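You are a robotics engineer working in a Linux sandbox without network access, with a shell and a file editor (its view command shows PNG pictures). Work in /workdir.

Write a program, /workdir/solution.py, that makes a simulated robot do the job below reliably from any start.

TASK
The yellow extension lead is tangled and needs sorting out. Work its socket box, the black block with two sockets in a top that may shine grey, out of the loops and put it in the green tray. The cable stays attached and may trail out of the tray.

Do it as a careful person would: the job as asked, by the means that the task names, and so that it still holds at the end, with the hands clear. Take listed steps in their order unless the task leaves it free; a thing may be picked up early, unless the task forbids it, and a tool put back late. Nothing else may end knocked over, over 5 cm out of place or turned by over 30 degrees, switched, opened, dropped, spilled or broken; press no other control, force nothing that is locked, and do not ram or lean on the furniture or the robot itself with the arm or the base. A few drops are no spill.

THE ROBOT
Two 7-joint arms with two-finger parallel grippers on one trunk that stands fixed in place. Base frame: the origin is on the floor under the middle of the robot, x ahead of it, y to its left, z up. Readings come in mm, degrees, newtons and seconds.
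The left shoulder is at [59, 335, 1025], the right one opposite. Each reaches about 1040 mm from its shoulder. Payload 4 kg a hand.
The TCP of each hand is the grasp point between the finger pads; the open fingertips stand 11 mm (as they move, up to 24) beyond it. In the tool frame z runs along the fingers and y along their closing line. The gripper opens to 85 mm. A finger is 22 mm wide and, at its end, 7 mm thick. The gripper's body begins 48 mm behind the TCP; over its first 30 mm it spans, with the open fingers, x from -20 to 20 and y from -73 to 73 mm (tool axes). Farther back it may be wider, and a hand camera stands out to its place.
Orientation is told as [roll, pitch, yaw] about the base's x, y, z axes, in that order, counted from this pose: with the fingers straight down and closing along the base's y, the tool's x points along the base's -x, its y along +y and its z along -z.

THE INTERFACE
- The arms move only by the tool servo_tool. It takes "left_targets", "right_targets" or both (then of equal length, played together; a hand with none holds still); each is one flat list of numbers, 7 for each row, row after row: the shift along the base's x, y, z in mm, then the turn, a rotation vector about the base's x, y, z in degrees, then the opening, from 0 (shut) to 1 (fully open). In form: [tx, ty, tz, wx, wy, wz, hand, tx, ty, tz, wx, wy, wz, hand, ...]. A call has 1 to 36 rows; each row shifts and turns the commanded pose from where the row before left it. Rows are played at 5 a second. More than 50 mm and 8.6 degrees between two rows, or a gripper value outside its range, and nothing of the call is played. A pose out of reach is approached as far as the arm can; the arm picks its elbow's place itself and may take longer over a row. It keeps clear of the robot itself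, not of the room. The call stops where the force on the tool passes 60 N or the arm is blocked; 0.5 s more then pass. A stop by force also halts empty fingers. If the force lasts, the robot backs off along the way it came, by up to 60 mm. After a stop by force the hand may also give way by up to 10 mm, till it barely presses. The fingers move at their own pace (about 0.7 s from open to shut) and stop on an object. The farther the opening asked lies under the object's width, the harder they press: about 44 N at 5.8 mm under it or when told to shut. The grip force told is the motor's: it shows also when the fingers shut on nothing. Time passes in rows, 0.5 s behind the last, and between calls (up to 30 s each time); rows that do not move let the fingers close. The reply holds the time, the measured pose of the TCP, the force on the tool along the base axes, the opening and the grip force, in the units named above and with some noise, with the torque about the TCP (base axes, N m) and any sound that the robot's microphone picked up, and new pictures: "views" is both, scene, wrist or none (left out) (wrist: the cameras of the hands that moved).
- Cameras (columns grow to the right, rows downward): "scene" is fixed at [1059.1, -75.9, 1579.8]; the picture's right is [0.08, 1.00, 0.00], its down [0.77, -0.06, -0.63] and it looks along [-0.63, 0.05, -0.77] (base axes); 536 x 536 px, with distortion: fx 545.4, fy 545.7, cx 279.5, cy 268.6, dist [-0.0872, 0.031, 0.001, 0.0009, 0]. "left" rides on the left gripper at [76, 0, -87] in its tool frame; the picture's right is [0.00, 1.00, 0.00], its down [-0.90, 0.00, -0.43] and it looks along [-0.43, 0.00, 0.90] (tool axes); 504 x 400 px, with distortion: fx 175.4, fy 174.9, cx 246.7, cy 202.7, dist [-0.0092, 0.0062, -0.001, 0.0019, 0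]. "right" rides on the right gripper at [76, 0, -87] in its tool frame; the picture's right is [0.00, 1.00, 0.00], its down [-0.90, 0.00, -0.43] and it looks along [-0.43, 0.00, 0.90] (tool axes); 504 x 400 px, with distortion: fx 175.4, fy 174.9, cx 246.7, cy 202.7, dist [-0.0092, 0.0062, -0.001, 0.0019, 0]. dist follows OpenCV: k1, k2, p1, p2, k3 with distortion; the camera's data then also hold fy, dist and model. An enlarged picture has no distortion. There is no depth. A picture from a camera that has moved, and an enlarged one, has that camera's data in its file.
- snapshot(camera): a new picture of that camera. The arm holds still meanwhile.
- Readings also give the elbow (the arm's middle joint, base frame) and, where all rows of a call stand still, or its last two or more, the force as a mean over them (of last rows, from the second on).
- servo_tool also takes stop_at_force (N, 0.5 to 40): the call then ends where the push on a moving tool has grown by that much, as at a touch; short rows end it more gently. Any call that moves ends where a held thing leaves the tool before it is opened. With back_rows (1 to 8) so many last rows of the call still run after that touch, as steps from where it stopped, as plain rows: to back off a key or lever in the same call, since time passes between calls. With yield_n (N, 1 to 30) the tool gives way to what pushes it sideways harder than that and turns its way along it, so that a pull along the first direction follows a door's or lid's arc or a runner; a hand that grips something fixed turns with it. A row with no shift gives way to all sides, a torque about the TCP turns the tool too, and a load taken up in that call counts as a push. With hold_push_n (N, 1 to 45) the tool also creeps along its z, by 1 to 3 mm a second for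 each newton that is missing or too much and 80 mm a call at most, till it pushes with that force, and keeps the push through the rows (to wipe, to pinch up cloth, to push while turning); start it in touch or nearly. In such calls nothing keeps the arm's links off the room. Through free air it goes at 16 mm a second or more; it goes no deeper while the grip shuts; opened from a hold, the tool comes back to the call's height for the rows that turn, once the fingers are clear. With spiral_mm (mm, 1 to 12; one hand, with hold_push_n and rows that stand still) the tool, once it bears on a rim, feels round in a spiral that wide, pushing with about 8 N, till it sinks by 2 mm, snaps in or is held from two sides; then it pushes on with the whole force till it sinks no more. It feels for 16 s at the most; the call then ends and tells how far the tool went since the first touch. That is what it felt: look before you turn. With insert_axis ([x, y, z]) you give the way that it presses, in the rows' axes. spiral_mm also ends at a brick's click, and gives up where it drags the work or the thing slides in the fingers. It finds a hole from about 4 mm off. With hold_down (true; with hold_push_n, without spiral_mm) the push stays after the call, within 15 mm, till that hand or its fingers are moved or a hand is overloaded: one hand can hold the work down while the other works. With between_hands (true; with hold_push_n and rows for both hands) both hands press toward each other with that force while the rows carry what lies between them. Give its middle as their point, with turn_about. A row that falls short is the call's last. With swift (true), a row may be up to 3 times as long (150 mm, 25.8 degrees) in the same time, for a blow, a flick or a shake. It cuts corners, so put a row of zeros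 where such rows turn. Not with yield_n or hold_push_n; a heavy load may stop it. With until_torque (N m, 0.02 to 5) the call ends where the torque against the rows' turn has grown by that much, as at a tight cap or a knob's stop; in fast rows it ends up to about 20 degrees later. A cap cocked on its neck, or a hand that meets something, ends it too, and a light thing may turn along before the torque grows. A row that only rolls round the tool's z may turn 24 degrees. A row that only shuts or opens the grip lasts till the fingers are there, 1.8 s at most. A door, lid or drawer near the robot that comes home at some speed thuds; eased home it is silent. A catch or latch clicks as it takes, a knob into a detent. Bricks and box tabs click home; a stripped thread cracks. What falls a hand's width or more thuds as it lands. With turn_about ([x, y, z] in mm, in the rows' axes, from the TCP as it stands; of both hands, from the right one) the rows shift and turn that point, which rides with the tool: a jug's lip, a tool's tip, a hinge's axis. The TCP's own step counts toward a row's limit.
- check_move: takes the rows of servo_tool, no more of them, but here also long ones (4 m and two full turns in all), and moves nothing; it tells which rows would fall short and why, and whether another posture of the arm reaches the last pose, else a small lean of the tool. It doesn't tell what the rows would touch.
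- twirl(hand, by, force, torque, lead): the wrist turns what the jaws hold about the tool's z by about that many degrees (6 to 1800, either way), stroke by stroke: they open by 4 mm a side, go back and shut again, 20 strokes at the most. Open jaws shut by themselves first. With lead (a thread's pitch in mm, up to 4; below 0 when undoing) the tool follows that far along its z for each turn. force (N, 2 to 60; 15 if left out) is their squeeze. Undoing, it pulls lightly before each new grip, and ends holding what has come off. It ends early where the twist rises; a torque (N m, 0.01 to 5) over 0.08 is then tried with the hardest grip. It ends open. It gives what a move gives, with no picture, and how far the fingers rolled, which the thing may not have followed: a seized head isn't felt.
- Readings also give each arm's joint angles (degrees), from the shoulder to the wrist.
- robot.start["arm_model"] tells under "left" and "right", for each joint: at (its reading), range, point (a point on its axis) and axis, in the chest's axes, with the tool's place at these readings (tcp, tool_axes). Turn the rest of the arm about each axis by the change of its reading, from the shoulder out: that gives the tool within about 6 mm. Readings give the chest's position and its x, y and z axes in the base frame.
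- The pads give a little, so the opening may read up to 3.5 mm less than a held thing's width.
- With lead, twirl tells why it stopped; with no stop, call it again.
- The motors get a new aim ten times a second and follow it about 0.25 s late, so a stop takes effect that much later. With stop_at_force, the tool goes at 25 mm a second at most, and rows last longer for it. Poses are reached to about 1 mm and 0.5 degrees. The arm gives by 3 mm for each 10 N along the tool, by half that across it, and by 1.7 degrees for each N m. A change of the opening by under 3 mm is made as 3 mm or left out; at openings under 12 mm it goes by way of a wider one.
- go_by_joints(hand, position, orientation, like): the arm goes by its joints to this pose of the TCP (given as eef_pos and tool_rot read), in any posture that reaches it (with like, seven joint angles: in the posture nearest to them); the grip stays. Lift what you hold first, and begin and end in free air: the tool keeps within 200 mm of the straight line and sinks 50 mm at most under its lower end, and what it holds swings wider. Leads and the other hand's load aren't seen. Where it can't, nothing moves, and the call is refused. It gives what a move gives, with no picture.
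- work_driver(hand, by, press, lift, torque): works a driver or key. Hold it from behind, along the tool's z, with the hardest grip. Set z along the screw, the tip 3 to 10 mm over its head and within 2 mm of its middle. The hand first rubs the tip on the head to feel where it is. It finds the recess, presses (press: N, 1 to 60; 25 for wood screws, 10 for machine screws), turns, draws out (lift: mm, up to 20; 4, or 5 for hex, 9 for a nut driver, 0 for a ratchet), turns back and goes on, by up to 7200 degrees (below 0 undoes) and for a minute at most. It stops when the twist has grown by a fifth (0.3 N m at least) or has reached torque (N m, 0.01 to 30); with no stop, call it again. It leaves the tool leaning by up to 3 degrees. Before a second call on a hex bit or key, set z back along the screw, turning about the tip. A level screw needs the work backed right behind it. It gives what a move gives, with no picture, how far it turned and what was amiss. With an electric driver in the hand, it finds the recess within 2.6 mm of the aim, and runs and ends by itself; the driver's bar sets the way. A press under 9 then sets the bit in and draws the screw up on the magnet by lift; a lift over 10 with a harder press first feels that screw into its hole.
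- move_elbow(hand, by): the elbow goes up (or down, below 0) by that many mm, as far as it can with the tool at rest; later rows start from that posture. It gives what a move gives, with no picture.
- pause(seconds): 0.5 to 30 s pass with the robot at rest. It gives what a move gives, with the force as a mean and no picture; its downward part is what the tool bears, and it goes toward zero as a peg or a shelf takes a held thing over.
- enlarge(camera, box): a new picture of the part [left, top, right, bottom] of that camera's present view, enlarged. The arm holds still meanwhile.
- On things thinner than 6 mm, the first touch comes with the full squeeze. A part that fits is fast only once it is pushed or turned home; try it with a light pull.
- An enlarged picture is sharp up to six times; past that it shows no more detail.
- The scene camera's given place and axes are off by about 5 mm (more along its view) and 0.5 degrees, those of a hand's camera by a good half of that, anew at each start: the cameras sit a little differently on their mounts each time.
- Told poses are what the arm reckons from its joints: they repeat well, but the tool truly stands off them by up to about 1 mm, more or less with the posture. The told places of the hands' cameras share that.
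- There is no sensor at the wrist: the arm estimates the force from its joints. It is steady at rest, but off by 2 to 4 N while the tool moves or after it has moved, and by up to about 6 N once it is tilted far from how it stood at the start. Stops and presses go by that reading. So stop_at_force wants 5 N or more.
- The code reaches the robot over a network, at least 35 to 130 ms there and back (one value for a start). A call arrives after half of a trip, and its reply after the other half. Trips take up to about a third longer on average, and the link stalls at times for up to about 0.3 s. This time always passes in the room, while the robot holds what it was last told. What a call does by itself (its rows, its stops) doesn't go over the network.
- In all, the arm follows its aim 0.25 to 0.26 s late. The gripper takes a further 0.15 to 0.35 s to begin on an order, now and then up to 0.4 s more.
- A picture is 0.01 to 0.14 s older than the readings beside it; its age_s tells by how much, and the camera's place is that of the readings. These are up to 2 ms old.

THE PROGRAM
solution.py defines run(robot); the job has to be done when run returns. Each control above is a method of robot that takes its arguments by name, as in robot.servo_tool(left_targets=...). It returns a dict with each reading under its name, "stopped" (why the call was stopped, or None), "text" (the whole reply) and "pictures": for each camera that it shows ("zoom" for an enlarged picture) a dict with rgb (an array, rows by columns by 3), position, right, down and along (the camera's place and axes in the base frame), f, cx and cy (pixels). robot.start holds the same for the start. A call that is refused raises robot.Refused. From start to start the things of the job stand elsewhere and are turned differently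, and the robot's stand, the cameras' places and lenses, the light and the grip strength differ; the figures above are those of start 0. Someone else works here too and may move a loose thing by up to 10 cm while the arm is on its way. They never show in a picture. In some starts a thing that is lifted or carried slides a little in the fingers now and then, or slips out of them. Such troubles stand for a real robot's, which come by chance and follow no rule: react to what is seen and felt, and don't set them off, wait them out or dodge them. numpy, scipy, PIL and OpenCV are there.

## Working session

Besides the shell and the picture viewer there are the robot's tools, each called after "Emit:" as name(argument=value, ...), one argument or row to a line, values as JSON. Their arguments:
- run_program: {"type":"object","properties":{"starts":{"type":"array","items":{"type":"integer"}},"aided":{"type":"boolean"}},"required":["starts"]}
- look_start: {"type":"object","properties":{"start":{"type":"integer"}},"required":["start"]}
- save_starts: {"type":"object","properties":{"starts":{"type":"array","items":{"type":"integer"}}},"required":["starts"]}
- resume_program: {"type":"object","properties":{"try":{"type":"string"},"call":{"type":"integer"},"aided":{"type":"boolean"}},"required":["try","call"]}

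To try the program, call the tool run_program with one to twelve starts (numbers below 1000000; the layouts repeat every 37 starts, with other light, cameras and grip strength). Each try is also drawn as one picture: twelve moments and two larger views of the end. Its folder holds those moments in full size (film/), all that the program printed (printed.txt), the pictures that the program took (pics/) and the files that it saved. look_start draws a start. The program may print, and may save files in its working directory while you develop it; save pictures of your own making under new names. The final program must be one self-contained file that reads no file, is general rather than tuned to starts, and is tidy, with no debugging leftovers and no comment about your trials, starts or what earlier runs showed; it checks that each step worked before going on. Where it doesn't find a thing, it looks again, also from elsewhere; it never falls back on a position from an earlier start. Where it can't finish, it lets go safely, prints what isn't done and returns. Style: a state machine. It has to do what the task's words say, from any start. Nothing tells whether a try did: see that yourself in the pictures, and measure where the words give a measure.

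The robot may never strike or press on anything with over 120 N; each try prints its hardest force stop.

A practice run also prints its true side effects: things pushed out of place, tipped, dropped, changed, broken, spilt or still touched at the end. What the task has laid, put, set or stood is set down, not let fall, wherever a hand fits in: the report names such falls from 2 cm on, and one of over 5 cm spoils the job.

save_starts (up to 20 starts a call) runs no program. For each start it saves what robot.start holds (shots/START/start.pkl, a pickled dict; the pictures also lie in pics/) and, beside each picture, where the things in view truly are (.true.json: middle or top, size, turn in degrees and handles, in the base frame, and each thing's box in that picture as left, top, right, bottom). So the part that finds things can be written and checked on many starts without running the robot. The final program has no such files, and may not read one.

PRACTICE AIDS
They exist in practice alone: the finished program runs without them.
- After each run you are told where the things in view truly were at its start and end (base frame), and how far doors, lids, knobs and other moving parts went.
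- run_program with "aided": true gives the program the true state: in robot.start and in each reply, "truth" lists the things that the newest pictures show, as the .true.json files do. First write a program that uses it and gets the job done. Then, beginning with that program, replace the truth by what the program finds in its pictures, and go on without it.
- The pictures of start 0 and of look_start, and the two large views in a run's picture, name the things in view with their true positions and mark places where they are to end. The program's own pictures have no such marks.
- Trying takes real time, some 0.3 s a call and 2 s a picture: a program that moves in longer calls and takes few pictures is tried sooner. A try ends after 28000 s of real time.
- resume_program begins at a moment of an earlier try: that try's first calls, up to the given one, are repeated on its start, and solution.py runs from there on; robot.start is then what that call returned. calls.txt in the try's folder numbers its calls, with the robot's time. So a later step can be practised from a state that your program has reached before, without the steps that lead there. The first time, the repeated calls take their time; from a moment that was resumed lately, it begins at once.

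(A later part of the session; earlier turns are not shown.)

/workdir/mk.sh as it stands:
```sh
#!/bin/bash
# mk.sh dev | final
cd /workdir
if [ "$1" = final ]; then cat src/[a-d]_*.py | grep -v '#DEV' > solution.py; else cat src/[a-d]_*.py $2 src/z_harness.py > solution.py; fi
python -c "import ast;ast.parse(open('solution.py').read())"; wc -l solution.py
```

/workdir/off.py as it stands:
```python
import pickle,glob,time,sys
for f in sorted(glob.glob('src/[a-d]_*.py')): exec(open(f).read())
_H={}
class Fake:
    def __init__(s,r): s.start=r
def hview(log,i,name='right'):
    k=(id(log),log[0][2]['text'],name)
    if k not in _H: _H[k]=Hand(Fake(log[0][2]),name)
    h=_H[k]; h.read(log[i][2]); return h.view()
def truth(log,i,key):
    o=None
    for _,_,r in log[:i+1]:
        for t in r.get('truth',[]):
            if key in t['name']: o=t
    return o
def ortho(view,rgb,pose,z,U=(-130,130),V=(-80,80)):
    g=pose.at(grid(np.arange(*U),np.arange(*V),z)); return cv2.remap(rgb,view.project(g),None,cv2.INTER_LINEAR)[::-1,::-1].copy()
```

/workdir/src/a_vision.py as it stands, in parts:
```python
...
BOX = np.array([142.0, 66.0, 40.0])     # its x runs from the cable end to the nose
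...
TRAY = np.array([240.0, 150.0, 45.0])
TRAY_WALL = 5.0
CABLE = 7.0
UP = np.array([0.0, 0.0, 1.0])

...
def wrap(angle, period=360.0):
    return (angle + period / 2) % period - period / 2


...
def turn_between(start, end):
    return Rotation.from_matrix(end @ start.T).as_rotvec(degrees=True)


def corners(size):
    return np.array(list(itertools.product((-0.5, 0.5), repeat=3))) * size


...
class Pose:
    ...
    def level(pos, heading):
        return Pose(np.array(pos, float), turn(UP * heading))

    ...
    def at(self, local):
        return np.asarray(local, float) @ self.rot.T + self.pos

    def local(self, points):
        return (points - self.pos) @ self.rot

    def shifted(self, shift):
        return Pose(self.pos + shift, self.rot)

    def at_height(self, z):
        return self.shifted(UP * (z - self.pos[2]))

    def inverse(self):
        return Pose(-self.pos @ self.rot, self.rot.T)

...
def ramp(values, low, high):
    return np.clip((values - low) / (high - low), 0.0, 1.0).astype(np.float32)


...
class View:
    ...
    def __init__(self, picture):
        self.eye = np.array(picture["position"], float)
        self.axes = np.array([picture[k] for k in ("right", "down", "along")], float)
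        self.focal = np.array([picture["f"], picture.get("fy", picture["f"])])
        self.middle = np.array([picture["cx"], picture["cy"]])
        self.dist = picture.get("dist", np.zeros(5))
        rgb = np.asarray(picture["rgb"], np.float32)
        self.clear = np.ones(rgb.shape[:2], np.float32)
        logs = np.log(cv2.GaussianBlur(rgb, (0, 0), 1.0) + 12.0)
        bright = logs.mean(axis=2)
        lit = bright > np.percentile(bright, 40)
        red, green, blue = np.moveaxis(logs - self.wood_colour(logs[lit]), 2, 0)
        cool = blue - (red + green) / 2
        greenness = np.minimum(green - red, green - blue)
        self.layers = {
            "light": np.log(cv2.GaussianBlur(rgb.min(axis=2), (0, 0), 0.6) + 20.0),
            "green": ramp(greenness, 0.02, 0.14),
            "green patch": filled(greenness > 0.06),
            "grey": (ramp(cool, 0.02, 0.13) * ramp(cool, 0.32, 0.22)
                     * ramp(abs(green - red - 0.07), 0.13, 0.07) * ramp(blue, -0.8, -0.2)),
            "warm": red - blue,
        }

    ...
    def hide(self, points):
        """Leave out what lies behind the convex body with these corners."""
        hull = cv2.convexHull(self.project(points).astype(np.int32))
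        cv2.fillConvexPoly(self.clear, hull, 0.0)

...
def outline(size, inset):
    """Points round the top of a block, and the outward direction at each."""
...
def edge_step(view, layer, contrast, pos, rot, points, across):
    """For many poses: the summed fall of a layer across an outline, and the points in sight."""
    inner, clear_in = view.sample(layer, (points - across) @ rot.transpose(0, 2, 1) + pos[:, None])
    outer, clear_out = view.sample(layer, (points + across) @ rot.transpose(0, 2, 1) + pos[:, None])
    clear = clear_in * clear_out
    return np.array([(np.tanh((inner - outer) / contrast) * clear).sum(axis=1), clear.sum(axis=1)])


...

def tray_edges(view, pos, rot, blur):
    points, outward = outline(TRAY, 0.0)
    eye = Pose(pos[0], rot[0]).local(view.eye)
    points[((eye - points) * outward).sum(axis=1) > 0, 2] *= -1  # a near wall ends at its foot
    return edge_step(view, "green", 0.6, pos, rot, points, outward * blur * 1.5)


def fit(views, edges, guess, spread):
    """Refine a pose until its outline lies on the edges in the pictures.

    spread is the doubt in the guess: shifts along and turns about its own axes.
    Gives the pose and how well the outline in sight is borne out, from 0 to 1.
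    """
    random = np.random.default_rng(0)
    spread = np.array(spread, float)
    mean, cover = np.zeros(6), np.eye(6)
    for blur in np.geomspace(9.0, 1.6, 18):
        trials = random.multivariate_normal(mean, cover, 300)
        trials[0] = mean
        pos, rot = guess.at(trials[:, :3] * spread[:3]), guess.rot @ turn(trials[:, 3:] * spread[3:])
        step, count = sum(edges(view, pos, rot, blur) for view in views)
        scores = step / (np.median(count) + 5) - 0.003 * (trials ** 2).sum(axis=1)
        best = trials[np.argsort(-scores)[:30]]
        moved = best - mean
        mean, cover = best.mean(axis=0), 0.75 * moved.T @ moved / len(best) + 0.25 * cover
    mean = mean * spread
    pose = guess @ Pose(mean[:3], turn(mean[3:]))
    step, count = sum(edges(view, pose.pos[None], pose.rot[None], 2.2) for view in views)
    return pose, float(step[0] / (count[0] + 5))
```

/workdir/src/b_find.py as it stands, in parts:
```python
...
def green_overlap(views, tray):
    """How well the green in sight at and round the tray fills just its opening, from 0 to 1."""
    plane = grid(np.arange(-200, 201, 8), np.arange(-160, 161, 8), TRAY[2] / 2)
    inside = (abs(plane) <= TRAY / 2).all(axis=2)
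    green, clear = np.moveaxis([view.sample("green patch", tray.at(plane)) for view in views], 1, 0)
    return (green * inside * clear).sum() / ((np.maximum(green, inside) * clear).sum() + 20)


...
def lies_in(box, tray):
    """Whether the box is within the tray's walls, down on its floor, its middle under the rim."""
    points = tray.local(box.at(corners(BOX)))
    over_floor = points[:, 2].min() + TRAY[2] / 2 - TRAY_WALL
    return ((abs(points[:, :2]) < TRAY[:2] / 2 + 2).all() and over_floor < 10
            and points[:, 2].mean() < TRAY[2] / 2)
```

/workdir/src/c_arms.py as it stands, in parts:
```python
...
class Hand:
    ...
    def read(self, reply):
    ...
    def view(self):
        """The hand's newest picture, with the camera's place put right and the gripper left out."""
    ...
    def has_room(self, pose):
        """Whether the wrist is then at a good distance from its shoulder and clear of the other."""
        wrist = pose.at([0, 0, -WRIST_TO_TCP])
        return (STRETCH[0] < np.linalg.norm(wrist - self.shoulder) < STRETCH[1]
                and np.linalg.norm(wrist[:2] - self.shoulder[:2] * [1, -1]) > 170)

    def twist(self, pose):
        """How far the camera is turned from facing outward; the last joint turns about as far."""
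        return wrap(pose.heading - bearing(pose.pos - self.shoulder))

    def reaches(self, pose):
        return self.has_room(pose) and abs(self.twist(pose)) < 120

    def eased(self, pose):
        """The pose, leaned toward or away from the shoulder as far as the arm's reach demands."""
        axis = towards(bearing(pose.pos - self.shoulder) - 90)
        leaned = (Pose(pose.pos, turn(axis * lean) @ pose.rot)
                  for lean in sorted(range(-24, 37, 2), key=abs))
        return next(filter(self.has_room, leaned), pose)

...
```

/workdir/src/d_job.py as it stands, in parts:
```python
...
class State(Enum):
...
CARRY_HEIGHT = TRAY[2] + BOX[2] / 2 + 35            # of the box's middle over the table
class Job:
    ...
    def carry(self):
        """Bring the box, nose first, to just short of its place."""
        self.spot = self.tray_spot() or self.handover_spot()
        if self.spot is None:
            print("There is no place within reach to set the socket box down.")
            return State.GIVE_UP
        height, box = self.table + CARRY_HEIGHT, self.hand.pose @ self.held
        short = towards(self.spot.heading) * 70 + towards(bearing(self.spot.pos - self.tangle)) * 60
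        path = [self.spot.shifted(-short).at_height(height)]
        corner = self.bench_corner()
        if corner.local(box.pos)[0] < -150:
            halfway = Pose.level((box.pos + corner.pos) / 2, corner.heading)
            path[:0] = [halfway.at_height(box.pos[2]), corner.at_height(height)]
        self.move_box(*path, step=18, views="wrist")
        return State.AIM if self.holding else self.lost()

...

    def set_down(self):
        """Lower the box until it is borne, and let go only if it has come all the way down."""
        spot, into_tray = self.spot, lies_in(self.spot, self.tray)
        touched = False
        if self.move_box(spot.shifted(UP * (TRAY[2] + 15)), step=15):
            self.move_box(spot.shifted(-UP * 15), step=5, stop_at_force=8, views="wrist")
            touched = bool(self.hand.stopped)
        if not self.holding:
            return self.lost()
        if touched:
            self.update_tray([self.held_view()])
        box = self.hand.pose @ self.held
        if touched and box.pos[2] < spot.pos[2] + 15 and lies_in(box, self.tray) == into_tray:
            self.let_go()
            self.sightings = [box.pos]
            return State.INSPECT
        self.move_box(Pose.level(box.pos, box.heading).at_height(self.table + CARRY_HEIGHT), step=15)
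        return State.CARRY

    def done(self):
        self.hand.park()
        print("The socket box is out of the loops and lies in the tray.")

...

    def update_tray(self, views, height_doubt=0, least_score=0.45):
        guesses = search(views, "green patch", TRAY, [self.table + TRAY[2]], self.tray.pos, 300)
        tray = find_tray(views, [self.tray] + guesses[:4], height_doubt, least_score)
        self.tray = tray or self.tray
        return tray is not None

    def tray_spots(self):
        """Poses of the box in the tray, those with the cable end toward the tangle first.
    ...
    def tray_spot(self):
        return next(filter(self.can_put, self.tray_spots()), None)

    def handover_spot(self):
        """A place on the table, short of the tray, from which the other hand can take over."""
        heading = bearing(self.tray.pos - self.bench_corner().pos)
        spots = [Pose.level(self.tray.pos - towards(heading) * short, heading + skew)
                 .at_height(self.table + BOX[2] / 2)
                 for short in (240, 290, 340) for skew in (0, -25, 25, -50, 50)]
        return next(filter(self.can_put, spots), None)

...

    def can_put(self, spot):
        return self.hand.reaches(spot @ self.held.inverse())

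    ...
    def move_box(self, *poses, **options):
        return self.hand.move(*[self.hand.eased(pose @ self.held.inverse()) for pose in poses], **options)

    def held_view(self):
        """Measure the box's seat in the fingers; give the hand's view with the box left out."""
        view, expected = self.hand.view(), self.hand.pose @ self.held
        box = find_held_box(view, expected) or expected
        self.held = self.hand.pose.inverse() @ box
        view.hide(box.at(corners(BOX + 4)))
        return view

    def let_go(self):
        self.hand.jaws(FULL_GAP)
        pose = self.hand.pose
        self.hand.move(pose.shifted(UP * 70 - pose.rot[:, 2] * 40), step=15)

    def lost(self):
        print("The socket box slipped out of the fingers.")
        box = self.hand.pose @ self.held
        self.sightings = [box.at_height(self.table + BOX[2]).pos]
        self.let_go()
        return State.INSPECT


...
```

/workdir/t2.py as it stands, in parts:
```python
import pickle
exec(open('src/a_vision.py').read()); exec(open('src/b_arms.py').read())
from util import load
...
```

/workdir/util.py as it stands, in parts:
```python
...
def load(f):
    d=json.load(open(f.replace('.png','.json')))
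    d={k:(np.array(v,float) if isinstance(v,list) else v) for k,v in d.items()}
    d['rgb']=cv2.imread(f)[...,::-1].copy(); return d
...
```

View /workdir/pics/m.png

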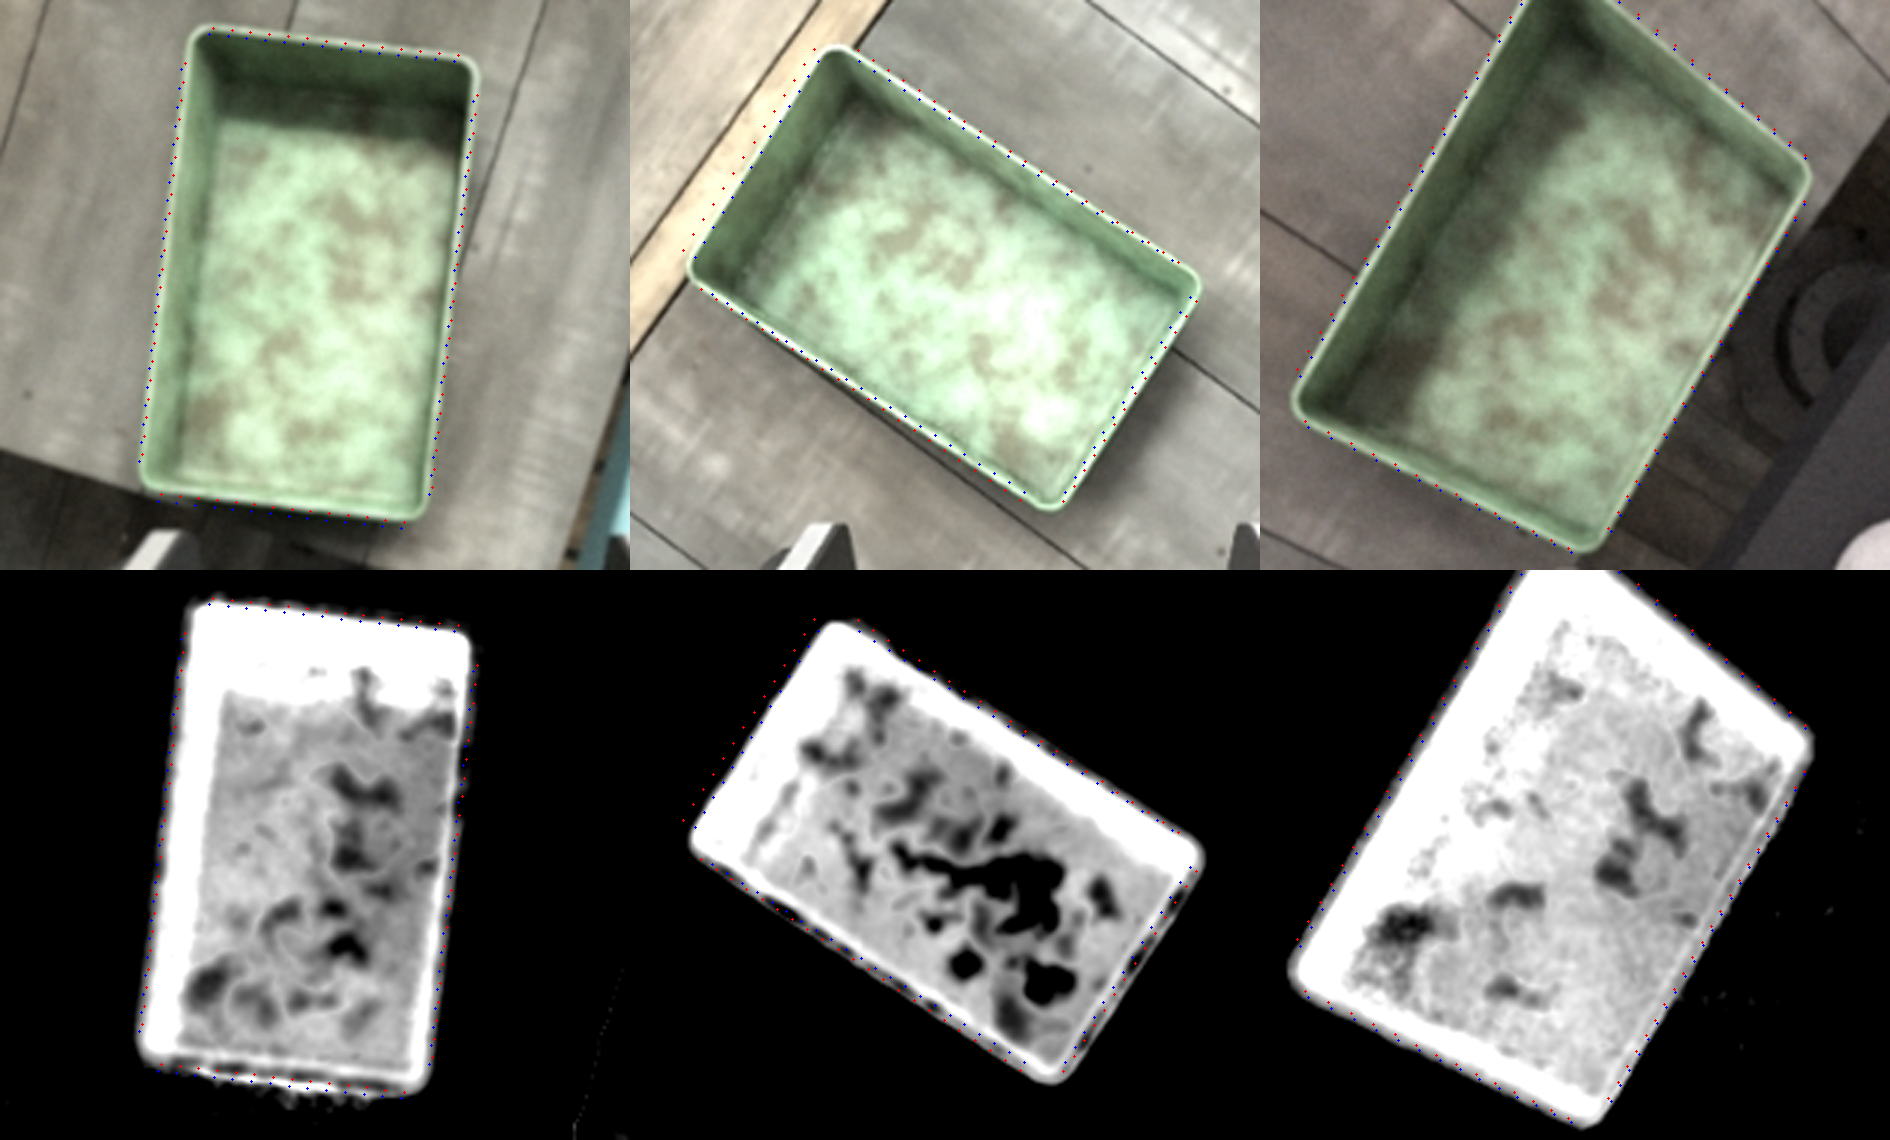

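```bash
cd /workdir; python - <<'E'
s=open('src/a_vision.py').read()
old=s[s.index("def tray_edges"):s.index("def fit(")]
new='''def tray_edges(view, pos, rot, blur):
    rim, outward = outline(TRAY, 0.0)
    near = ((Pose(pos[0], rot[0]).local(view.eye) - rim) * outward).sum(axis=1) > 0
    border = rim - np.outer(near, UP * TRAY[2])     # the green of a near wall ends at its foot
    colour = edge_step(view, "green", 0.6, pos, rot, border, outward * blur * 1.5)
    if blur > 4.5:
        return colour
    shine = edge_step(view, "light", 0.3, pos, rot, np.r_[rim, rim - outward * TRAY_RIM],
                      np.r_[outward, -outward] * TRAY_RIM / 2)
    return colour / 2 + shine / 4


'''
s=s.replace(old,new).replace("TRAY_WALL = 5.0\n","TRAY_WALL = 5.0\nTRAY_RIM = 4.0\n")
s=s.replace('''"green": ramp(greenness, 0.02, 0.14),''','''"green": cv2.morphologyEx(ramp(greenness, 0.02, 0.14), cv2.MORPH_CLOSE, np.ones((3, 3))),''')
open('src/a_vision.py','w').write(s)
E
cat > t11.py <<'E'
exec(open('off.py').read())
for d in sorted(glob.glob('runs/01[3-9]*')):
    log=pickle.load(open(d+'/log.pkl','rb'))
    I=[i for i in range(1,8) if log[i][2].get('pictures')][:2]
    h=list(log[I[0]][2]['pictures'])[0]
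    hview(log,0,h);hview(log,0,'right')
    vs=[hview(log,i,h) for i in I]
    t=truth(log,0,'tray'); T=Pose.level(np.array(t['centre'])+[0,0,.5],t['yaw'])
    out=[]
    for off in ([5,-5,-12],[-5,5,10]):
        f,s=fit(vs,tray_edges,T.shifted(off),[12,12,12,0,0,6]); out+=[(f.pos-T.pos).round(1),round(s,2)]
    singles=[(fit([v],tray_edges,T,[12,12,12,0,0,6])[0].pos-T.pos).round(1) for v in vs]
    for i in range(4,8):
        if 'right' in log[i][2]['pictures']: hview(log,i)
    i=next(i for i,(n,k,r) in enumerate(log) if 'right' in r['pictures'] and abs(r['right_finger_gap']-66)<3)
    v=hview(log,i); b=truth(log,i,'box'); v.hide(Pose.level(b['centre'],b['yaw']).at(corners(BOX+6)))
    t=truth(log,i,'tray'); T=Pose.level(np.array(t['centre'])+[0,0,.5],t['yaw'])
    f,s=fit([v],tray_edges,T.shifted([0,0,-5]),[12,12,6,0,0,6])
    print(d[5:],*out,'|',*singles,'| aim',(f.pos-T.pos).round(1),round(s,2),round(green_overlap([v],f),2))
E
python t11.py
```

```text
013_start1 [ 0.4 -0.7 -0.3] 0.78 [ 0.4 -0.7 -0.2] 0.78 | [ 0.3 -0.8 -0.3] [ 0.4 -0.6 -0.3] | aim [ 0.3 -0.1 -1.1] 0.76 0.93
013_start12 [ 2.5  1.3 -0.9] 0.63 [ 2.5  1.3 -0.9] 0.63 | [ 2.5  1.4 -0.5] [ 2.7  1.  -1.8] | aim [ 3.3  6.  -3.3] 0.68 0.89
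013_start14 [-0.5 -0.4 -1.4] 0.67 [-0.6 -0.3 -1.2] 0.67 | [-1.6 -0.7 -1.7] [-0.2  0.1 -0.6] | aim [1.1 2.3 0.5] 0.63 0.89
013_start19 [ 0.5 -2.8  0.2] 0.71 [ 0.5 -2.8  0.2] 0.71 | [ 0.5 -3.1  0.2] [ 0.5 -2.4  0.8] | aim [-1.5 -0.5 -1.7] 0.72 0.94
013_start2 [ 0.1  1.8 -0.1] 0.79 [ 0.1  1.8 -0.1] 0.79 | [0.  1.5 0.5] [-0.1  1.7 -1.1] | aim [-0.   0.1 -0.9] 0.74 0.94
013_start3 [ 0.2  1.1 -0.8] 0.66 [-0.1  1.1 -0.3] 0.66 | [ 0.2  1.3 -1.3] [-0.5  1.3  0.7] | aim [0.6 2.6 0. ] 0.67 0.92
013_start7 [ 0.6  0.6 -1.3] 0.71 [ 0.6  0.6 -1.2] 0.7 | [-0.3  1.  -1.1] [ 1.6  0.3 -0.8] | aim [ 1.1 -0.9 -1.1] 0.71 0.93
013_start8 [-1.6 -1.1 -0.7] 0.7 [-1.6 -1.1 -0.6] 0.7 | [-1.8 -1.4 -0.8] [-1.3 -0.7  0. ] | aim [-1.2 -0.7 -2.4] 0.68 0.92
```

```bash
cd /workdir; cat t8.py; python t8.py 2>&1 | cut -c1-200
```

```text
exec(open('off.py').read())
import builtins
for s in range(20):
    import json
    st=pickle.load(open(f'shots/{s}/start.pkl','rb')); L=[(0,0,st)]
    t={t['name']:t for c in['scene','left','right'] for t in json.load(open(f'shots/{s}/pics/000_{c}.true.json'))['things']}
    b=t['black socket box']; t=t['pale green tray']
    V=[View(st['pictures']['scene']),hview(L,0,'left'),hview(L,0)]
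    t0=time.time(); print=lambda *a: builtins.print(a[-1],end=' ')
    p=find_tray(V,search(V,'green patch',TRAY,np.arange(640,900,25),(550,0),650)[:4],15,.3)
    c=search(V,'grey',BOX,p.pos[2]-22+np.array([40,60]),(550,0),650)
    print=builtins.print; print(s,(p.pos-t['centre']).round(),round(wrap(p.heading-t['yaw'],180)),round(time.time()-t0,1),[int(np.linalg.norm((q.pos-b['centre'])[:2])) for q in c])
[0.43 0.11 0.07 0.08] 0 [ 1.  0. -2.] 0 2.0 [12, 15, 27, 939, 1093, 991]
[0.39 0.07 0.08 0.06] 1 [-4.  5. -1.] 0 2.1 [9, 9, 833, 24, 591, 850]
[0.24 0.05 0.08 0.06] Traceback (most recent call last):
  File "/workdir/t8.py", line 11, in <module>
    c=search(V,'grey',BOX,p.pos[2]-22+np.array([40,60]),(550,0),650)
                          ^^^^^
AttributeError: 'NoneType' object has no attribute 'pos'
```

```bash
cd /workdir; cut -c1-150 runs/013_start3/full.txt | sed -n 10,130p
```

```text
INSPECT
   #4 t=19.0 r [600, -197, 878] [0, 25, -170] [-1, 0, 1] 85.1 [22, 30, 10, 107, -11, 19, 6] 
   #5 t=21.1 r [697, -280, 869] [0, 25, -170] [0, 2, 0] 85.1 [5, 39, 3, 91, -12, 26, 17] 
   #6 t=22.3 r [737, -169, 868] [0, 25, -170] [0, -1, 2] 85.1 [20, 46, 10, 77, -10, 33, 4] 
box [ 735. -223.  756.] 23 3 0.82 0.7
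strands 292 (array([-64., -26.]), array([-43.,  26.]))
UNLOOP
pinch -81 -53.0 21.0 73
   #7 t=27.0 r [682, -302, 818] [0, 0, -84] [-1, 1, 0] 51.1 [-3, 55, -12, 62, 10, 64, 87] 
   #8 t=29.2 r [680, -304, 776] [0, 0, -84] [-2, -2, 0] 51.1 [-3, 58, -11, 64, 11, 59, 87] 
   #9 t=30.8 r [681, -304, 776] [0, 0, -84] [0, 0, 1] 9.2 [-3, 58, -11, 63, 11, 60, 87] 
        T  box [733.0, -225.0, 754.0] 23 178
   #10 t=37.2 r [858, -229, 769] [18, -5, -68] [-2, 0, 0] 8.9 [4, 73, -13, 33, 15, 55, 101] 
   #11 t=38.7 r [858, -229, 769] [18, -5, -68] [0, 1, 1] 34.0 [4, 74, -13, 32, 15, 57, 101] 
   #12 t=40.4 r [834, -240, 761] [13, -3, -68] [1, -1, 0] 85.1 [3, 74, -14, 32, 14, 61, 102] 
        T  box [718.0, -229.0, 754.0] 23 174
   #13 t=42.9 r [812, -248, 856] [12, -4, -68] [-3, 0, -2] 85.1 [3, 65, -14, 34, 14, 69, 102] 
        T  box [719.0, -230.0, 754.0] 23 177
INSPECT
   #14 t=46.8 r [581, -208, 877] [0, 25, -170] [0, 1, 1] 85.1 [21, 28, 10, 111, -11, 16, 6] 
        T  box [719.0, -230.0, 753.0] 23 176
   #15 t=48.2 r [676, -294, 864] [0, 25, -171] [0, -1, 0] 85.1 [4, 38, 4, 95, -14, 24, 20] 
   #16 t=49.5 r [717, -179, 866] [0, 25, -171] [0, 0, 2] 85.1 [20, 44, 12, 83, -12, 30, 5] 
box [ 721. -229.  755.] 22 4 0.78 0.49
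strands 461 (array([ 10., -26.]), array([42., 26.]))
UNLOOP
pinch 3 -53.0 21.0 72
   #17 t=53.7 r [745, -278, 816] [0, 0, -86] [0, 0, 0] 51.1 [2, 66, -9, 39, 9, 76, 87] 
   #18 t=55.9 r [745, -276, 776] [0, 0, -86] [-2, -3, 0] 51.1 [2, 68, -9, 41, 9, 72, 86] 
        T  box [718.0, -229.0, 754.0] 23 177
   #19 t=57.5 r [744, -276, 776] [0, 0, -86] [-1, 0, 2] 8.1 [2, 68, -9, 40, 9, 72, 86] 
        T  box [719.0, -229.0, 753.0] 23 176
   #20 t=63.4 r [844, -235, 767] [15, -4, -68] [-3, 0, 2] 7.8 [4, 73, -12, 32, 12, 59, 102] 
        T  box [718.0, -230.0, 754.0] 23 175
   #21 t=64.7 r [843, -235, 768] [16, -4, -68] [0, 0, 1] 34.4 [4, 73, -12, 33, 12, 58, 102] 
   #22 t=66.4 r [821, -246, 762] [12, -3, -68] [-1, 0, 0] 85.1 [3, 72, -12, 35, 12, 61, 102] 
        T  box [712.0, -232.0, 754.0] 23 173
   #23 t=69.5 r [797, -254, 857] [9, -3, -68] [0, 0, -1] 85.1 [3, 65, -12, 34, 12, 72, 103] 
INSPECT
   #24 t=74.0 r [567, -213, 874] [0, 25, -171] [1, 2, 0] 85.1 [24, 27, 13, 114, -16, 14, 10] 
   #25 t=75.4 r [661, -300, 865] [0, 25, -171] [0, 0, 1] 85.1 [4, 36, 4, 98, -16, 22, 22] 
   #26 t=76.8 r [705, -185, 865] [0, 25, -171] [-1, 2, 0] 85.1 [21, 42, 12, 86, -14, 28, 7] 
box [ 714. -231.  756.] 22 7 0.87 0.63
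strands 0 0
GRASP
   #27 t=79.9 r [706, -235, 820] [1, 52, -157] [-2, -1, -1] 85.1 [-20, 54, -31, 112, 3, -28, 31] 
recheck [-0.9 -0.6  1. ] 0.89
   #28 t=82.9 r [705, -234, 760] [0, 53, -157] [0, 1, -1] 85.1 [-20, 62, -29, 110, 6, -35, 32] 
   #29 t=85.0 r [704, -234, 760] [1, 52, -157] [-2, -1, 0] 66.2 [-20, 62, -29, 111, 6, -35, 32] 
        T  box [712.0, -231.0, 753.0] 23 172
   #30 t=88.3 r [733, -223, 836] [0, 45, -158] [-2, 1, -2] 65.9 [-13, 49, -25, 101, -4, -10, 29] 
        T  box [739.0, -220.0, 828.0] 23 179
CARRY
   #31 t=96.1 r [504, 313, 824] [0, 45, -86] [-2, -1, -3] 65.9 [23, 72, -51, 63, 19, 28, 47] 
        T  box [504.0, 314.0, 806.0] 94 175
   #32 t=97.0 r [492, 325, 823] [0, 45, -85] [0, -2, -4] 65.9 [24, 72, -50, 62, 18, 29, 47] 
        T  box [492.0, 326.0, 806.0] 95 175
AIM
held [492. 327. 806.] 95 4 0.75
tray (array([473., 430., 742.]), 106) [0.69 0.69 0.19 0.19 0.39]
SET_DOWN
   #33 t=101.6 r [613, 235, 818] [0, 41, -79] [1, 0, -3] 65.9 [19, 80, -56, 37, 18, 57, 66] 
        T  box [612.0, 235.0, 801.0] 101 179
   #34 t=105.2 r [613, 236, 758] [0, 40, -79] [-3, -1, 0] 65.9 [20, 84, -54, 37, 18, 53, 69] stopped in row 15 (right hand): the force on the tool cha
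        T  box [613.0, 236.0, 741.0] 101 179
held [613. 236. 742.] 101 1 0.76
tray (array([473., 437., 742.]), 106) [0.49 0.25 0.39 0.26]
   #35 t=107.6 r [613, 236, 757] [0, 41, -79] [-1, 0, -2] 85.1 [19, 84, -55, 37, 18, 53, 69] 
        T  box [610.0, 235.0, 741.0] 90 179
   #36 t=110.3 r [618, 210, 856] [0, 41, -79] [0, -2, -1] 85.1 [16, 75, -55, 40, 16, 59, 66] 
INSPECT
   #37 t=112.8 r [480, 156, 862] [0, 25, -134] [2, 0, 1] 85.1 [46, 40, -6, 90, 12, 25, -14] 
   #38 t=114.1 r [608, 145, 851] [0, 25, -134] [-4, 0, 1] 85.1 [34, 52, -12, 70, 11, 35, -1] 
   #39 t=115.4 r [574, 260, 852] [0, 25, -134] [-2, 2, -1] 85.1 [47, 59, -8, 52, 12, 44, -10] 
box [610. 237. 743.] 89 2 0.84 0.48
strands 0 0
GRASP
   #40 t=121.8 r [316, -641, 1027] [0, 0, 130] [-1, 0, 0] 85.1 [-22, 16, 38, 94, -10, 73, 12] 
   #41 t=125.3 l [610, 229, 807] [3, 35, -89] [-3, 0, 0] 85.1 [45, 62, 37, 70, 2, 66, -113] 
recheck [ 0.2 -2.   2.9] 0.8
   #42 t=128.3 l [610, 228, 750] [3, 35, -89] [-2, 0, 0] 85.1 [44, 67, 36, 70, 0, 61, -115] 
   #43 t=130.2 l [610, 227, 751] [3, 35, -89] [-2, -1, -1] 67.0 [44, 67, 36, 70, 0, 61, -115] 
        T  box [610.0, 236.0, 741.0] 89 179
   #44 t=133.0 l [611, 258, 838] [0, 35, -90] [-1, -2, -6] 67.0 [42, 59, 37, 70, 3, 69, -108] 
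        T  box [611.0, 266.0, 829.0] 90 178
CARRY
   #45 t=135.1 l [515, 338, 823] [0, 35, -68] [0, 0, -4] 67.0 [39, 55, 41, 86, -3, 65, -118] 
        T  box [512.0, 345.0, 814.0] 112 178
AIM
held [512. 346. 816.] 112 3 0.71
tray (array([474., 431., 742.]), 107) [0.75 0.75 0.19 0.31]
SET_DOWN
   #46 t=138.4 l [468, 453, 810] [0, 38, -67] [-2, -3, -3] 67.0 [33, 54, 44, 100, 1, 52, -112] 
        T  box [464.0, 461.0, 801.0] 113 177
   #47 t=141.7 l [468, 453, 756] [0, 38, -66] [-3, 0, 1] 66.2 [32, 60, 42, 100, -2, 46, -114] stopped in row 13 (left hand): the force on the tool cha
        T  box [464.0, 460.0, 747.0] 112 178
        T tray [475.0, 430.0, 742.0] 107 0
held [465. 461. 749.] 113 6 0.71
tray (array([472., 435., 742.]), 105) [0.43 0.23 0.31 0.24 0.13]
   #48 t=144.4 l [468, 453, 756] [0, 38, -67] [-3, 0, 0] 85.1 [32, 60, 42, 100, -2, 46, -113] 
        T  box [466.0, 464.0, 755.0] 108 171
        T tray [476.0, 429.0, 742.0] 106 0
   #49 t=146.3 l [478, 430, 857] [0, 38, -67] [-3, -1, -2] 85.1 [36, 50, 46, 96, 2, 60, -112] 
        T  box [476.0, 464.0, 756.0] 102 170
INSPECT
   #50 t=148.7 l [359, 347, 869] [-2, 24, -119] [-3, -1, 1] 85.1 [58, 20, 45, 137, 23, 27, -96] 
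   #51 t=150.1 l [486, 372, 859] [0, 25, -118] [-5, -2, 1] 85.1 [37, 30, 35, 119, 14, 28, -81] 
   #52 t=151.3 l [420, 473, 859] [0, 25, -118] [-2, -2, 0] 85.1 [23, 24, 38, 132, 20, 14, -70] 
box [477. 465. 759.] 103 9 0.91 0.46
strands 0 0
tray (array([474., 430., 742.]), 107) [0.73 0.73 0.22 0.17 0.02]
   #53 t=156.2 l [316, 641, 1024] [0, 0, -130] [-2, 0, 1] 85.1 [-48, 14, 4, 94, -1, 72, 2] 
The socket box is out of the loops and lies in the tray.
```

```bash
cd /workdir; python - <<'E'
s=open('src/a_vision.py').read()
old=s[s.index("def tray_edges"):s.index("def fit(")]
new='''def tray_edges(view, pos, rot, blur):
    rim, outward = outline(TRAY, 0.0)
    eye = Pose(pos[0], rot[0]).local(view.eye)
    near = ((eye - rim) * outward).sum(axis=1) > 0
    border = rim - np.outer(near, UP * TRAY[2])     # the green of a near wall ends at its foot
    colour = edge_step(view, "green", 0.6, pos, rot, border, outward * blur * 1.5)
    if blur > 4.5 or np.linalg.norm(eye) > 350:
        return colour
    shine = edge_step(view, "light", 0.3, pos, rot, np.r_[rim, rim - outward * TRAY_RIM],
                      np.r_[outward, -outward] * TRAY_RIM / 2)
    return colour / 2 + shine / 4


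'''
s=s.replace(old,new)
open('src/a_vision.py','w').write(s)

s=open('src/c_arms.py').read()
s=s.replace('''    def reaches(self, pose):
        return self.has_room(pose) and abs(self.twist(pose)) < 120
''','''    def reaches(self, pose, slack=0.1):
        """Whether the arm gets to the pose, or to within so many degrees of it."""
        lean = np.linalg.norm(turn_between(pose.rot, self.eased(pose).rot))
        return self.has_room(self.eased(pose)) and lean < slack and abs(self.twist(pose)) < 120 + slack
''')
open('src/c_arms.py','w').write(s)

s=open('src/d_job.py').read()
s=s.replace('''        self.spot = self.tray_spot() or self.handover_spot()
        return State.SET_DOWN if self.spot else State.CARRY
''','''        if lies_in(self.spot, before):
            self.spot = min(self.tray_spots(), key=lambda spot: abs(wrap(spot.heading - self.spot.heading)))
        return State.SET_DOWN if self.can_put(self.spot, slack=9) else State.CARRY
''')
old=s[s.index("    def set_down"):s.index("    def done")]
new='''    def set_down(self):
        """Lower the box until it is borne, and let go only if it has come all the way down."""
        touched = False
        if self.move_box(self.spot.shifted(UP * (TRAY[2] + 20)), step=15):
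            self.move_box(self.spot.shifted(-UP * 15), step=5, stop_at_force=8, views="wrist")
            touched = bool(self.hand.stopped)
        if not self.holding:
            return self.lost()
        if touched:
            self.held_view()
        box = self.hand.pose @ self.held
        if touched and box.at(corners(BOX))[:, 2].min() < self.table + 20:
            self.let_go()
            self.sightings = [box.pos]
            return State.INSPECT
        self.move_box(Pose.level(box.pos, box.heading).at_height(self.table + CARRY_HEIGHT), step=15)
        return State.CARRY

'''
s=s.replace(old,new)
s=s.replace('''    def can_put(self, spot):
        return self.hand.reaches(spot @ self.held.inverse())''','''    def can_put(self, spot, slack=3):
        return self.hand.reaches(spot @ self.held.inverse(), slack)''')
s=s.replace("height_doubt=0, least_score=0.45","height_doubt=0, least_score=0.4")
open('src/d_job.py','w').write(s)
s=open('src/b_find.py').read()
s=s.replace("over_floor < 10","over_floor < 12").replace("TRAY[:2] / 2 + 2)","TRAY[:2] / 2 + 4)")
open('src/b_find.py','w').write(s)
E
sed -i 's/15,.3)/15,.2)/' t8.py; python t8.py | cut -c1-120; ./mk.sh dev
```

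```text
[0.52 0.15 0.09 0.09] 0 [1. 1. 1.] 0 1.8 [12, 17, 27, 936, 1086, 991]
[0.46 0.09 0.11 0.14] 1 [-3.  4.  1.] 0 1.6 [9, 9, 829, 17, 591, 858]
[0.43 0.06 0.09 0.07] 2 [  7.  -2. -15.] 0 1.4 [13, 35, 42]
[0.46 0.13 0.11 0.47] 3 [-4.  8. -2.] 0 1.5 [26, 929, 608, 603, 22, 598]
[0.5  0.12 0.14 0.08] 4 [-4. -1.  1.] 0 1.4 [7, 759, 18, 998, 22, 953]
[0.6  0.12 0.12 0.05] 5 [0. 1. 2.] 0 1.4 [13, 15, 20, 851]
[0.54 0.13 0.08 0.54] 6 [-2. -2.  4.] 0 1.5 [4, 854, 644, 11, 23, 646]
[0.5  0.15 0.17 0.1 ] 7 [-4. -8. 16.] 2 1.4 [4, 15, 27]
[0.44 0.08 0.11 0.09] 8 [-1.  1. 10.] 0 1.4 [17, 15, 18, 388, 428, 399]
[0.52 0.07 0.13 0.11] 9 [ 0.  3. -1.] 1 1.6 [9, 654, 22, 692, 574, 569]
[0.4  0.4  0.13 0.09] 10 [-1. -1.  3.] 0 1.5 [16, 16, 22, 895, 863, 895]
[0.6  0.13 0.12 0.14] 11 [-1. -2. -2.] 0 1.5 [6, 27, 8]
[0.52 0.1  0.12 0.09] 12 [-5. -3. -1.] -1 1.4 [5, 22, 590, 608, 19, 611]
[0.6  0.07 0.18 0.6 ] 13 [-2. -7.  9.] 0 1.4 [6, 13, 15, 294]
[0.49 0.21 0.13 0.09] 14 [-4.  4.  2.] 0 1.4 [7, 545, 9, 798, 729, 615]
[0.53 0.53 0.07 0.11] 15 [ 2. -1.  3.] 0 1.5 [18, 18, 17]
[0.35 0.1  0.34 0.07] 16 [-3. -4. -2.] -1 1.6 [3, 11, 646, 653, 859, 17]
[0.35 0.12 0.08 0.11] 17 [-2.  7. -0.] 1 1.6 [17, 15, 26, 711, 525, 563]
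[0.35 0.36 0.1  0.11] 18 [-1.  1. 14.] -1 1.6 [12, 9, 37, 744]
[0.5  0.11 0.15 0.02] 19 [-3.  3. -2.] 0 1.6 [13, 11, 574, 11, 578, 709]
897 solution.py
```

Emit:
run_program(
  starts=[12,14,4,5,6,9,10,13],
  aided=true,
)

```text
start 12: the program ran to its end; ended at 135 s after 53 calls; force stops 0; side effects: none; picture: runs/014_start12/film.png
truly, at the start (base frame, mm): black socket box middle [733.0, -224.0, 754.0], turned -157.0 degrees; pale green tray middle [436.0, 145.0, 742.0], turned 11.0 degrees
truly, at the end (base frame, mm): black socket box middle [719.0, -230.0, 753.0], turned -156.0 degrees; pale green tray middle [436.0, 145.0, 742.0], turned 11.0 degrees; long orange lead middle [785.0, -277.0, 731.0]; white plug of the long lead middle [933.0, -249.0, 745.0], turned -28.0 degrees
truly, parts that move: tool drawer slides from 0 (shut) to 260 (open) mm: 0 at the start, 0 to 0 on the way, 0 at the end
SURVEY MEASURE_TRAY INSPECT UNLOOP INSPECT UNLOOP INSPECT UNLOOP INSPECT UNLOOP INSPECT UNLOOP INSPECT UNLOOP INSPECT UNLOOP This step has been tried too often. Not done: the socket box has not been seen to lie in the green tray. | tilt 176 | short: 0

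start 14: the program ran to its end; ended at 87 s after 29 calls; force stops 0; side effects: none; picture: runs/014_start14/film.png
truly, at the start (base frame, mm): black socket box middle [683.0, -224.0, 754.0], turned -157.0 degrees; pale green tray middle [499.0, 267.0, 742.0], turned 3.0 degrees; long orange lead middle [722.0, -283.0, 730.0]
truly, at the end (base frame, mm): black socket box middle [530.0, 272.0, 755.0], turned -160.0 degrees; pale green tray middle [496.0, 262.0, 742.0], turned 5.0 degrees
SURVEY MEASURE_TRAY INSPECT UNLOOP INSPECT GRASP CARRY AIM SET_DOWN INSPECT The socket box is out of the loops and lies in the tray. | tilt 171 | short: 0

start 4: the program ran to its end; ended at 139 s after 53 calls; force stops 0; side effects: none; picture: runs/014_start4/film.png
truly, at the start (base frame, mm): black socket box middle [733.0, -224.0, 754.0], turned -157.0 degrees; pale green tray middle [426.0, 379.0, 742.0], turned 125.0 degrees; long orange lead middle [772.0, -283.0, 730.0]; cream plug of the power strip middle [736.0, 465.0, 743.0], turned -139.0 degrees
truly, at the end (base frame, mm): black socket box middle [717.0, -231.0, 753.0], turned -156.0 degrees; pale green tray middle [426.0, 379.0, 742.0], turned 125.0 degrees; long orange lead middle [783.0, -277.0, 731.0]; white plug of the long lead middle [933.0, -249.0, 745.0], turned -28.0 degrees
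SURVEY MEASURE_TRAY INSPECT UNLOOP INSPECT UNLOOP INSPECT UNLOOP INSPECT UNLOOP INSPECT UNLOOP INSPECT UNLOOP INSPECT UNLOOP This step has been tried too often. Not done: the socket box has not been seen to lie in the green tray. | tilt 176 | short: 0

start 5: the program ran to its end; ended at 85 s after 29 calls; force stops 0; side effects: none; picture: runs/014_start5/film.png
truly, at the start (base frame, mm): black socket box middle [733.0, -224.0, 754.0], turned -157.0 degrees; pale green tray middle [472.0, 213.0, 742.0], turned -152.0 degrees; tool drawer middle [453.0, 294.0, 606.0], slid to 0.0 (shut 0.0, open 260.0)
truly, at the end (base frame, mm): black socket box middle [499.0, 229.0, 755.0], turned -137.0 degrees; pale green tray middle [472.0, 208.0, 742.0], turned -151.0 degrees
truly, parts that move: tool drawer slides from 0 (shut) to 260 (open) mm: 0 at the start, 0 to 0 on the way, 0 at the end
SURVEY MEASURE_TRAY INSPECT UNLOOP INSPECT GRASP CARRY AIM SET_DOWN INSPECT The socket box is out of the loops and lies in the tray. | tilt 171 | short: 0

start 6: the program ran to its end; ended at 90 s after 29 calls; force stops 0; side effects: none; picture: runs/014_start6/film.png
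truly, at the start (base frame, mm): black socket box middle [733.0, -224.0, 754.0], turned -157.0 degrees; pale green tray middle [454.0, 207.0, 742.0], turned 99.0 degrees; long orange lead middle [772.0, -283.0, 730.0]
truly, at the end (base frame, mm): black socket box middle [449.0, 231.0, 753.0], turned -71.0 degrees; pale green tray middle [455.0, 206.0, 742.0], turned 99.0 degrees
SURVEY MEASURE_TRAY INSPECT UNLOOP INSPECT GRASP CARRY AIM SET_DOWN INSPECT The socket box is out of the loops and lies in the tray. | tilt 173 | short: 0

start 9: the program ran to its end; ended at 87 s after 29 calls; force stops 0; side effects: none; picture: runs/014_start9/film.png
truly, at the start (base frame, mm): black socket box middle [683.0, -224.0, 754.0], turned -157.0 degrees; pale green tray middle [526.0, 243.0, 742.0], turned -90.0 degrees; cream plug of the power strip middle [686.0, 465.0, 743.0], turned -139.0 degrees; tool drawer middle [403.0, 294.0, 606.0], slid to 0.0 (shut 0.0, open 260.0); long orange lead middle [722.0, -283.0, 730.0]; white power strip middle [841.0, 217.0, 740.0], turned -82.0 degrees; grey and orange lead of the power strip middle [845.0, 282.0, 735.0]
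truly, at the end (base frame, mm): black socket box middle [533.0, 266.0, 754.0], turned -80.0 degrees; pale green tray middle [528.0, 241.0, 742.0], turned -89.0 degrees
truly, parts that move: tool drawer slides from 0 (shut) to 260 (open) mm: 0 at the start, 0 to 0 on the way, 0 at the end
SURVEY MEASURE_TRAY INSPECT UNLOOP INSPECT GRASP CARRY AIM SET_DOWN INSPECT The socket box is out of the loops and lies in the tray. | tilt 172 | short: 0

start 10: the program ran to its end; ended at 133 s after 53 calls; force stops 0; side effects: none; picture: runs/014_start10/film.png
truly, at the start (base frame, mm): black socket box middle [733.0, -224.0, 754.0], turned -157.0 degrees; pale green tray middle [490.0, 167.0, 742.0], turned 148.0 degrees; tool drawer middle [453.0, 294.0, 606.0], slid to 0.0 (shut 0.0, open 260.0); cream plug of the power strip middle [736.0, 465.0, 743.0], turned -139.0 degrees
truly, at the end (base frame, mm): black socket box middle [716.0, -228.0, 753.0], turned -154.0 degrees; pale green tray middle [490.0, 167.0, 742.0], turned 148.0 degrees; long orange lead middle [784.0, -277.0, 731.0]; white plug of the long lead middle [933.0, -249.0, 745.0], turned -27.0 degrees
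truly, parts that move: tool drawer slides from 0 (shut) to 260 (open) mm: 0 at the start, 0 to 0 on the way, 0 at the end
SURVEY MEASURE_TRAY INSPECT UNLOOP INSPECT UNLOOP INSPECT UNLOOP INSPECT UNLOOP INSPECT UNLOOP INSPECT UNLOOP INSPECT UNLOOP This step has been tried too often. Not done: the socket box has not been seen to lie in the green tray. | tilt 176 | short: 0

start 13: the program ran to its end; ended at 89 s after 29 calls; force stops 0; side effects: none; picture: runs/014_start13/film.png
truly, at the start (base frame, mm): black socket box middle [733.0, -224.0, 754.0], turned -157.0 degrees; pale green tray middle [385.0, 353.0, 742.0], turned -72.0 degrees; long orange lead middle [772.0, -283.0, 730.0]; tool drawer middle [453.0, 294.0, 606.0], slid to 0.0 (shut 0.0, open 260.0)
truly, at the end (base frame, mm): black socket box middle [383.0, 386.0, 755.0], turned -69.0 degrees; pale green tray middle [386.0, 352.0, 742.0], turned -72.0 degrees
truly, parts that move: tool drawer slides from 0 (shut) to 260 (open) mm: 0 at the start, 0 to 0 on the way, 0 at the end
SURVEY MEASURE_TRAY INSPECT UNLOOP INSPECT GRASP CARRY AIM SET_DOWN INSPECT The socket box is out of the loops and lies in the tray. | tilt 170 | short: 0
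```

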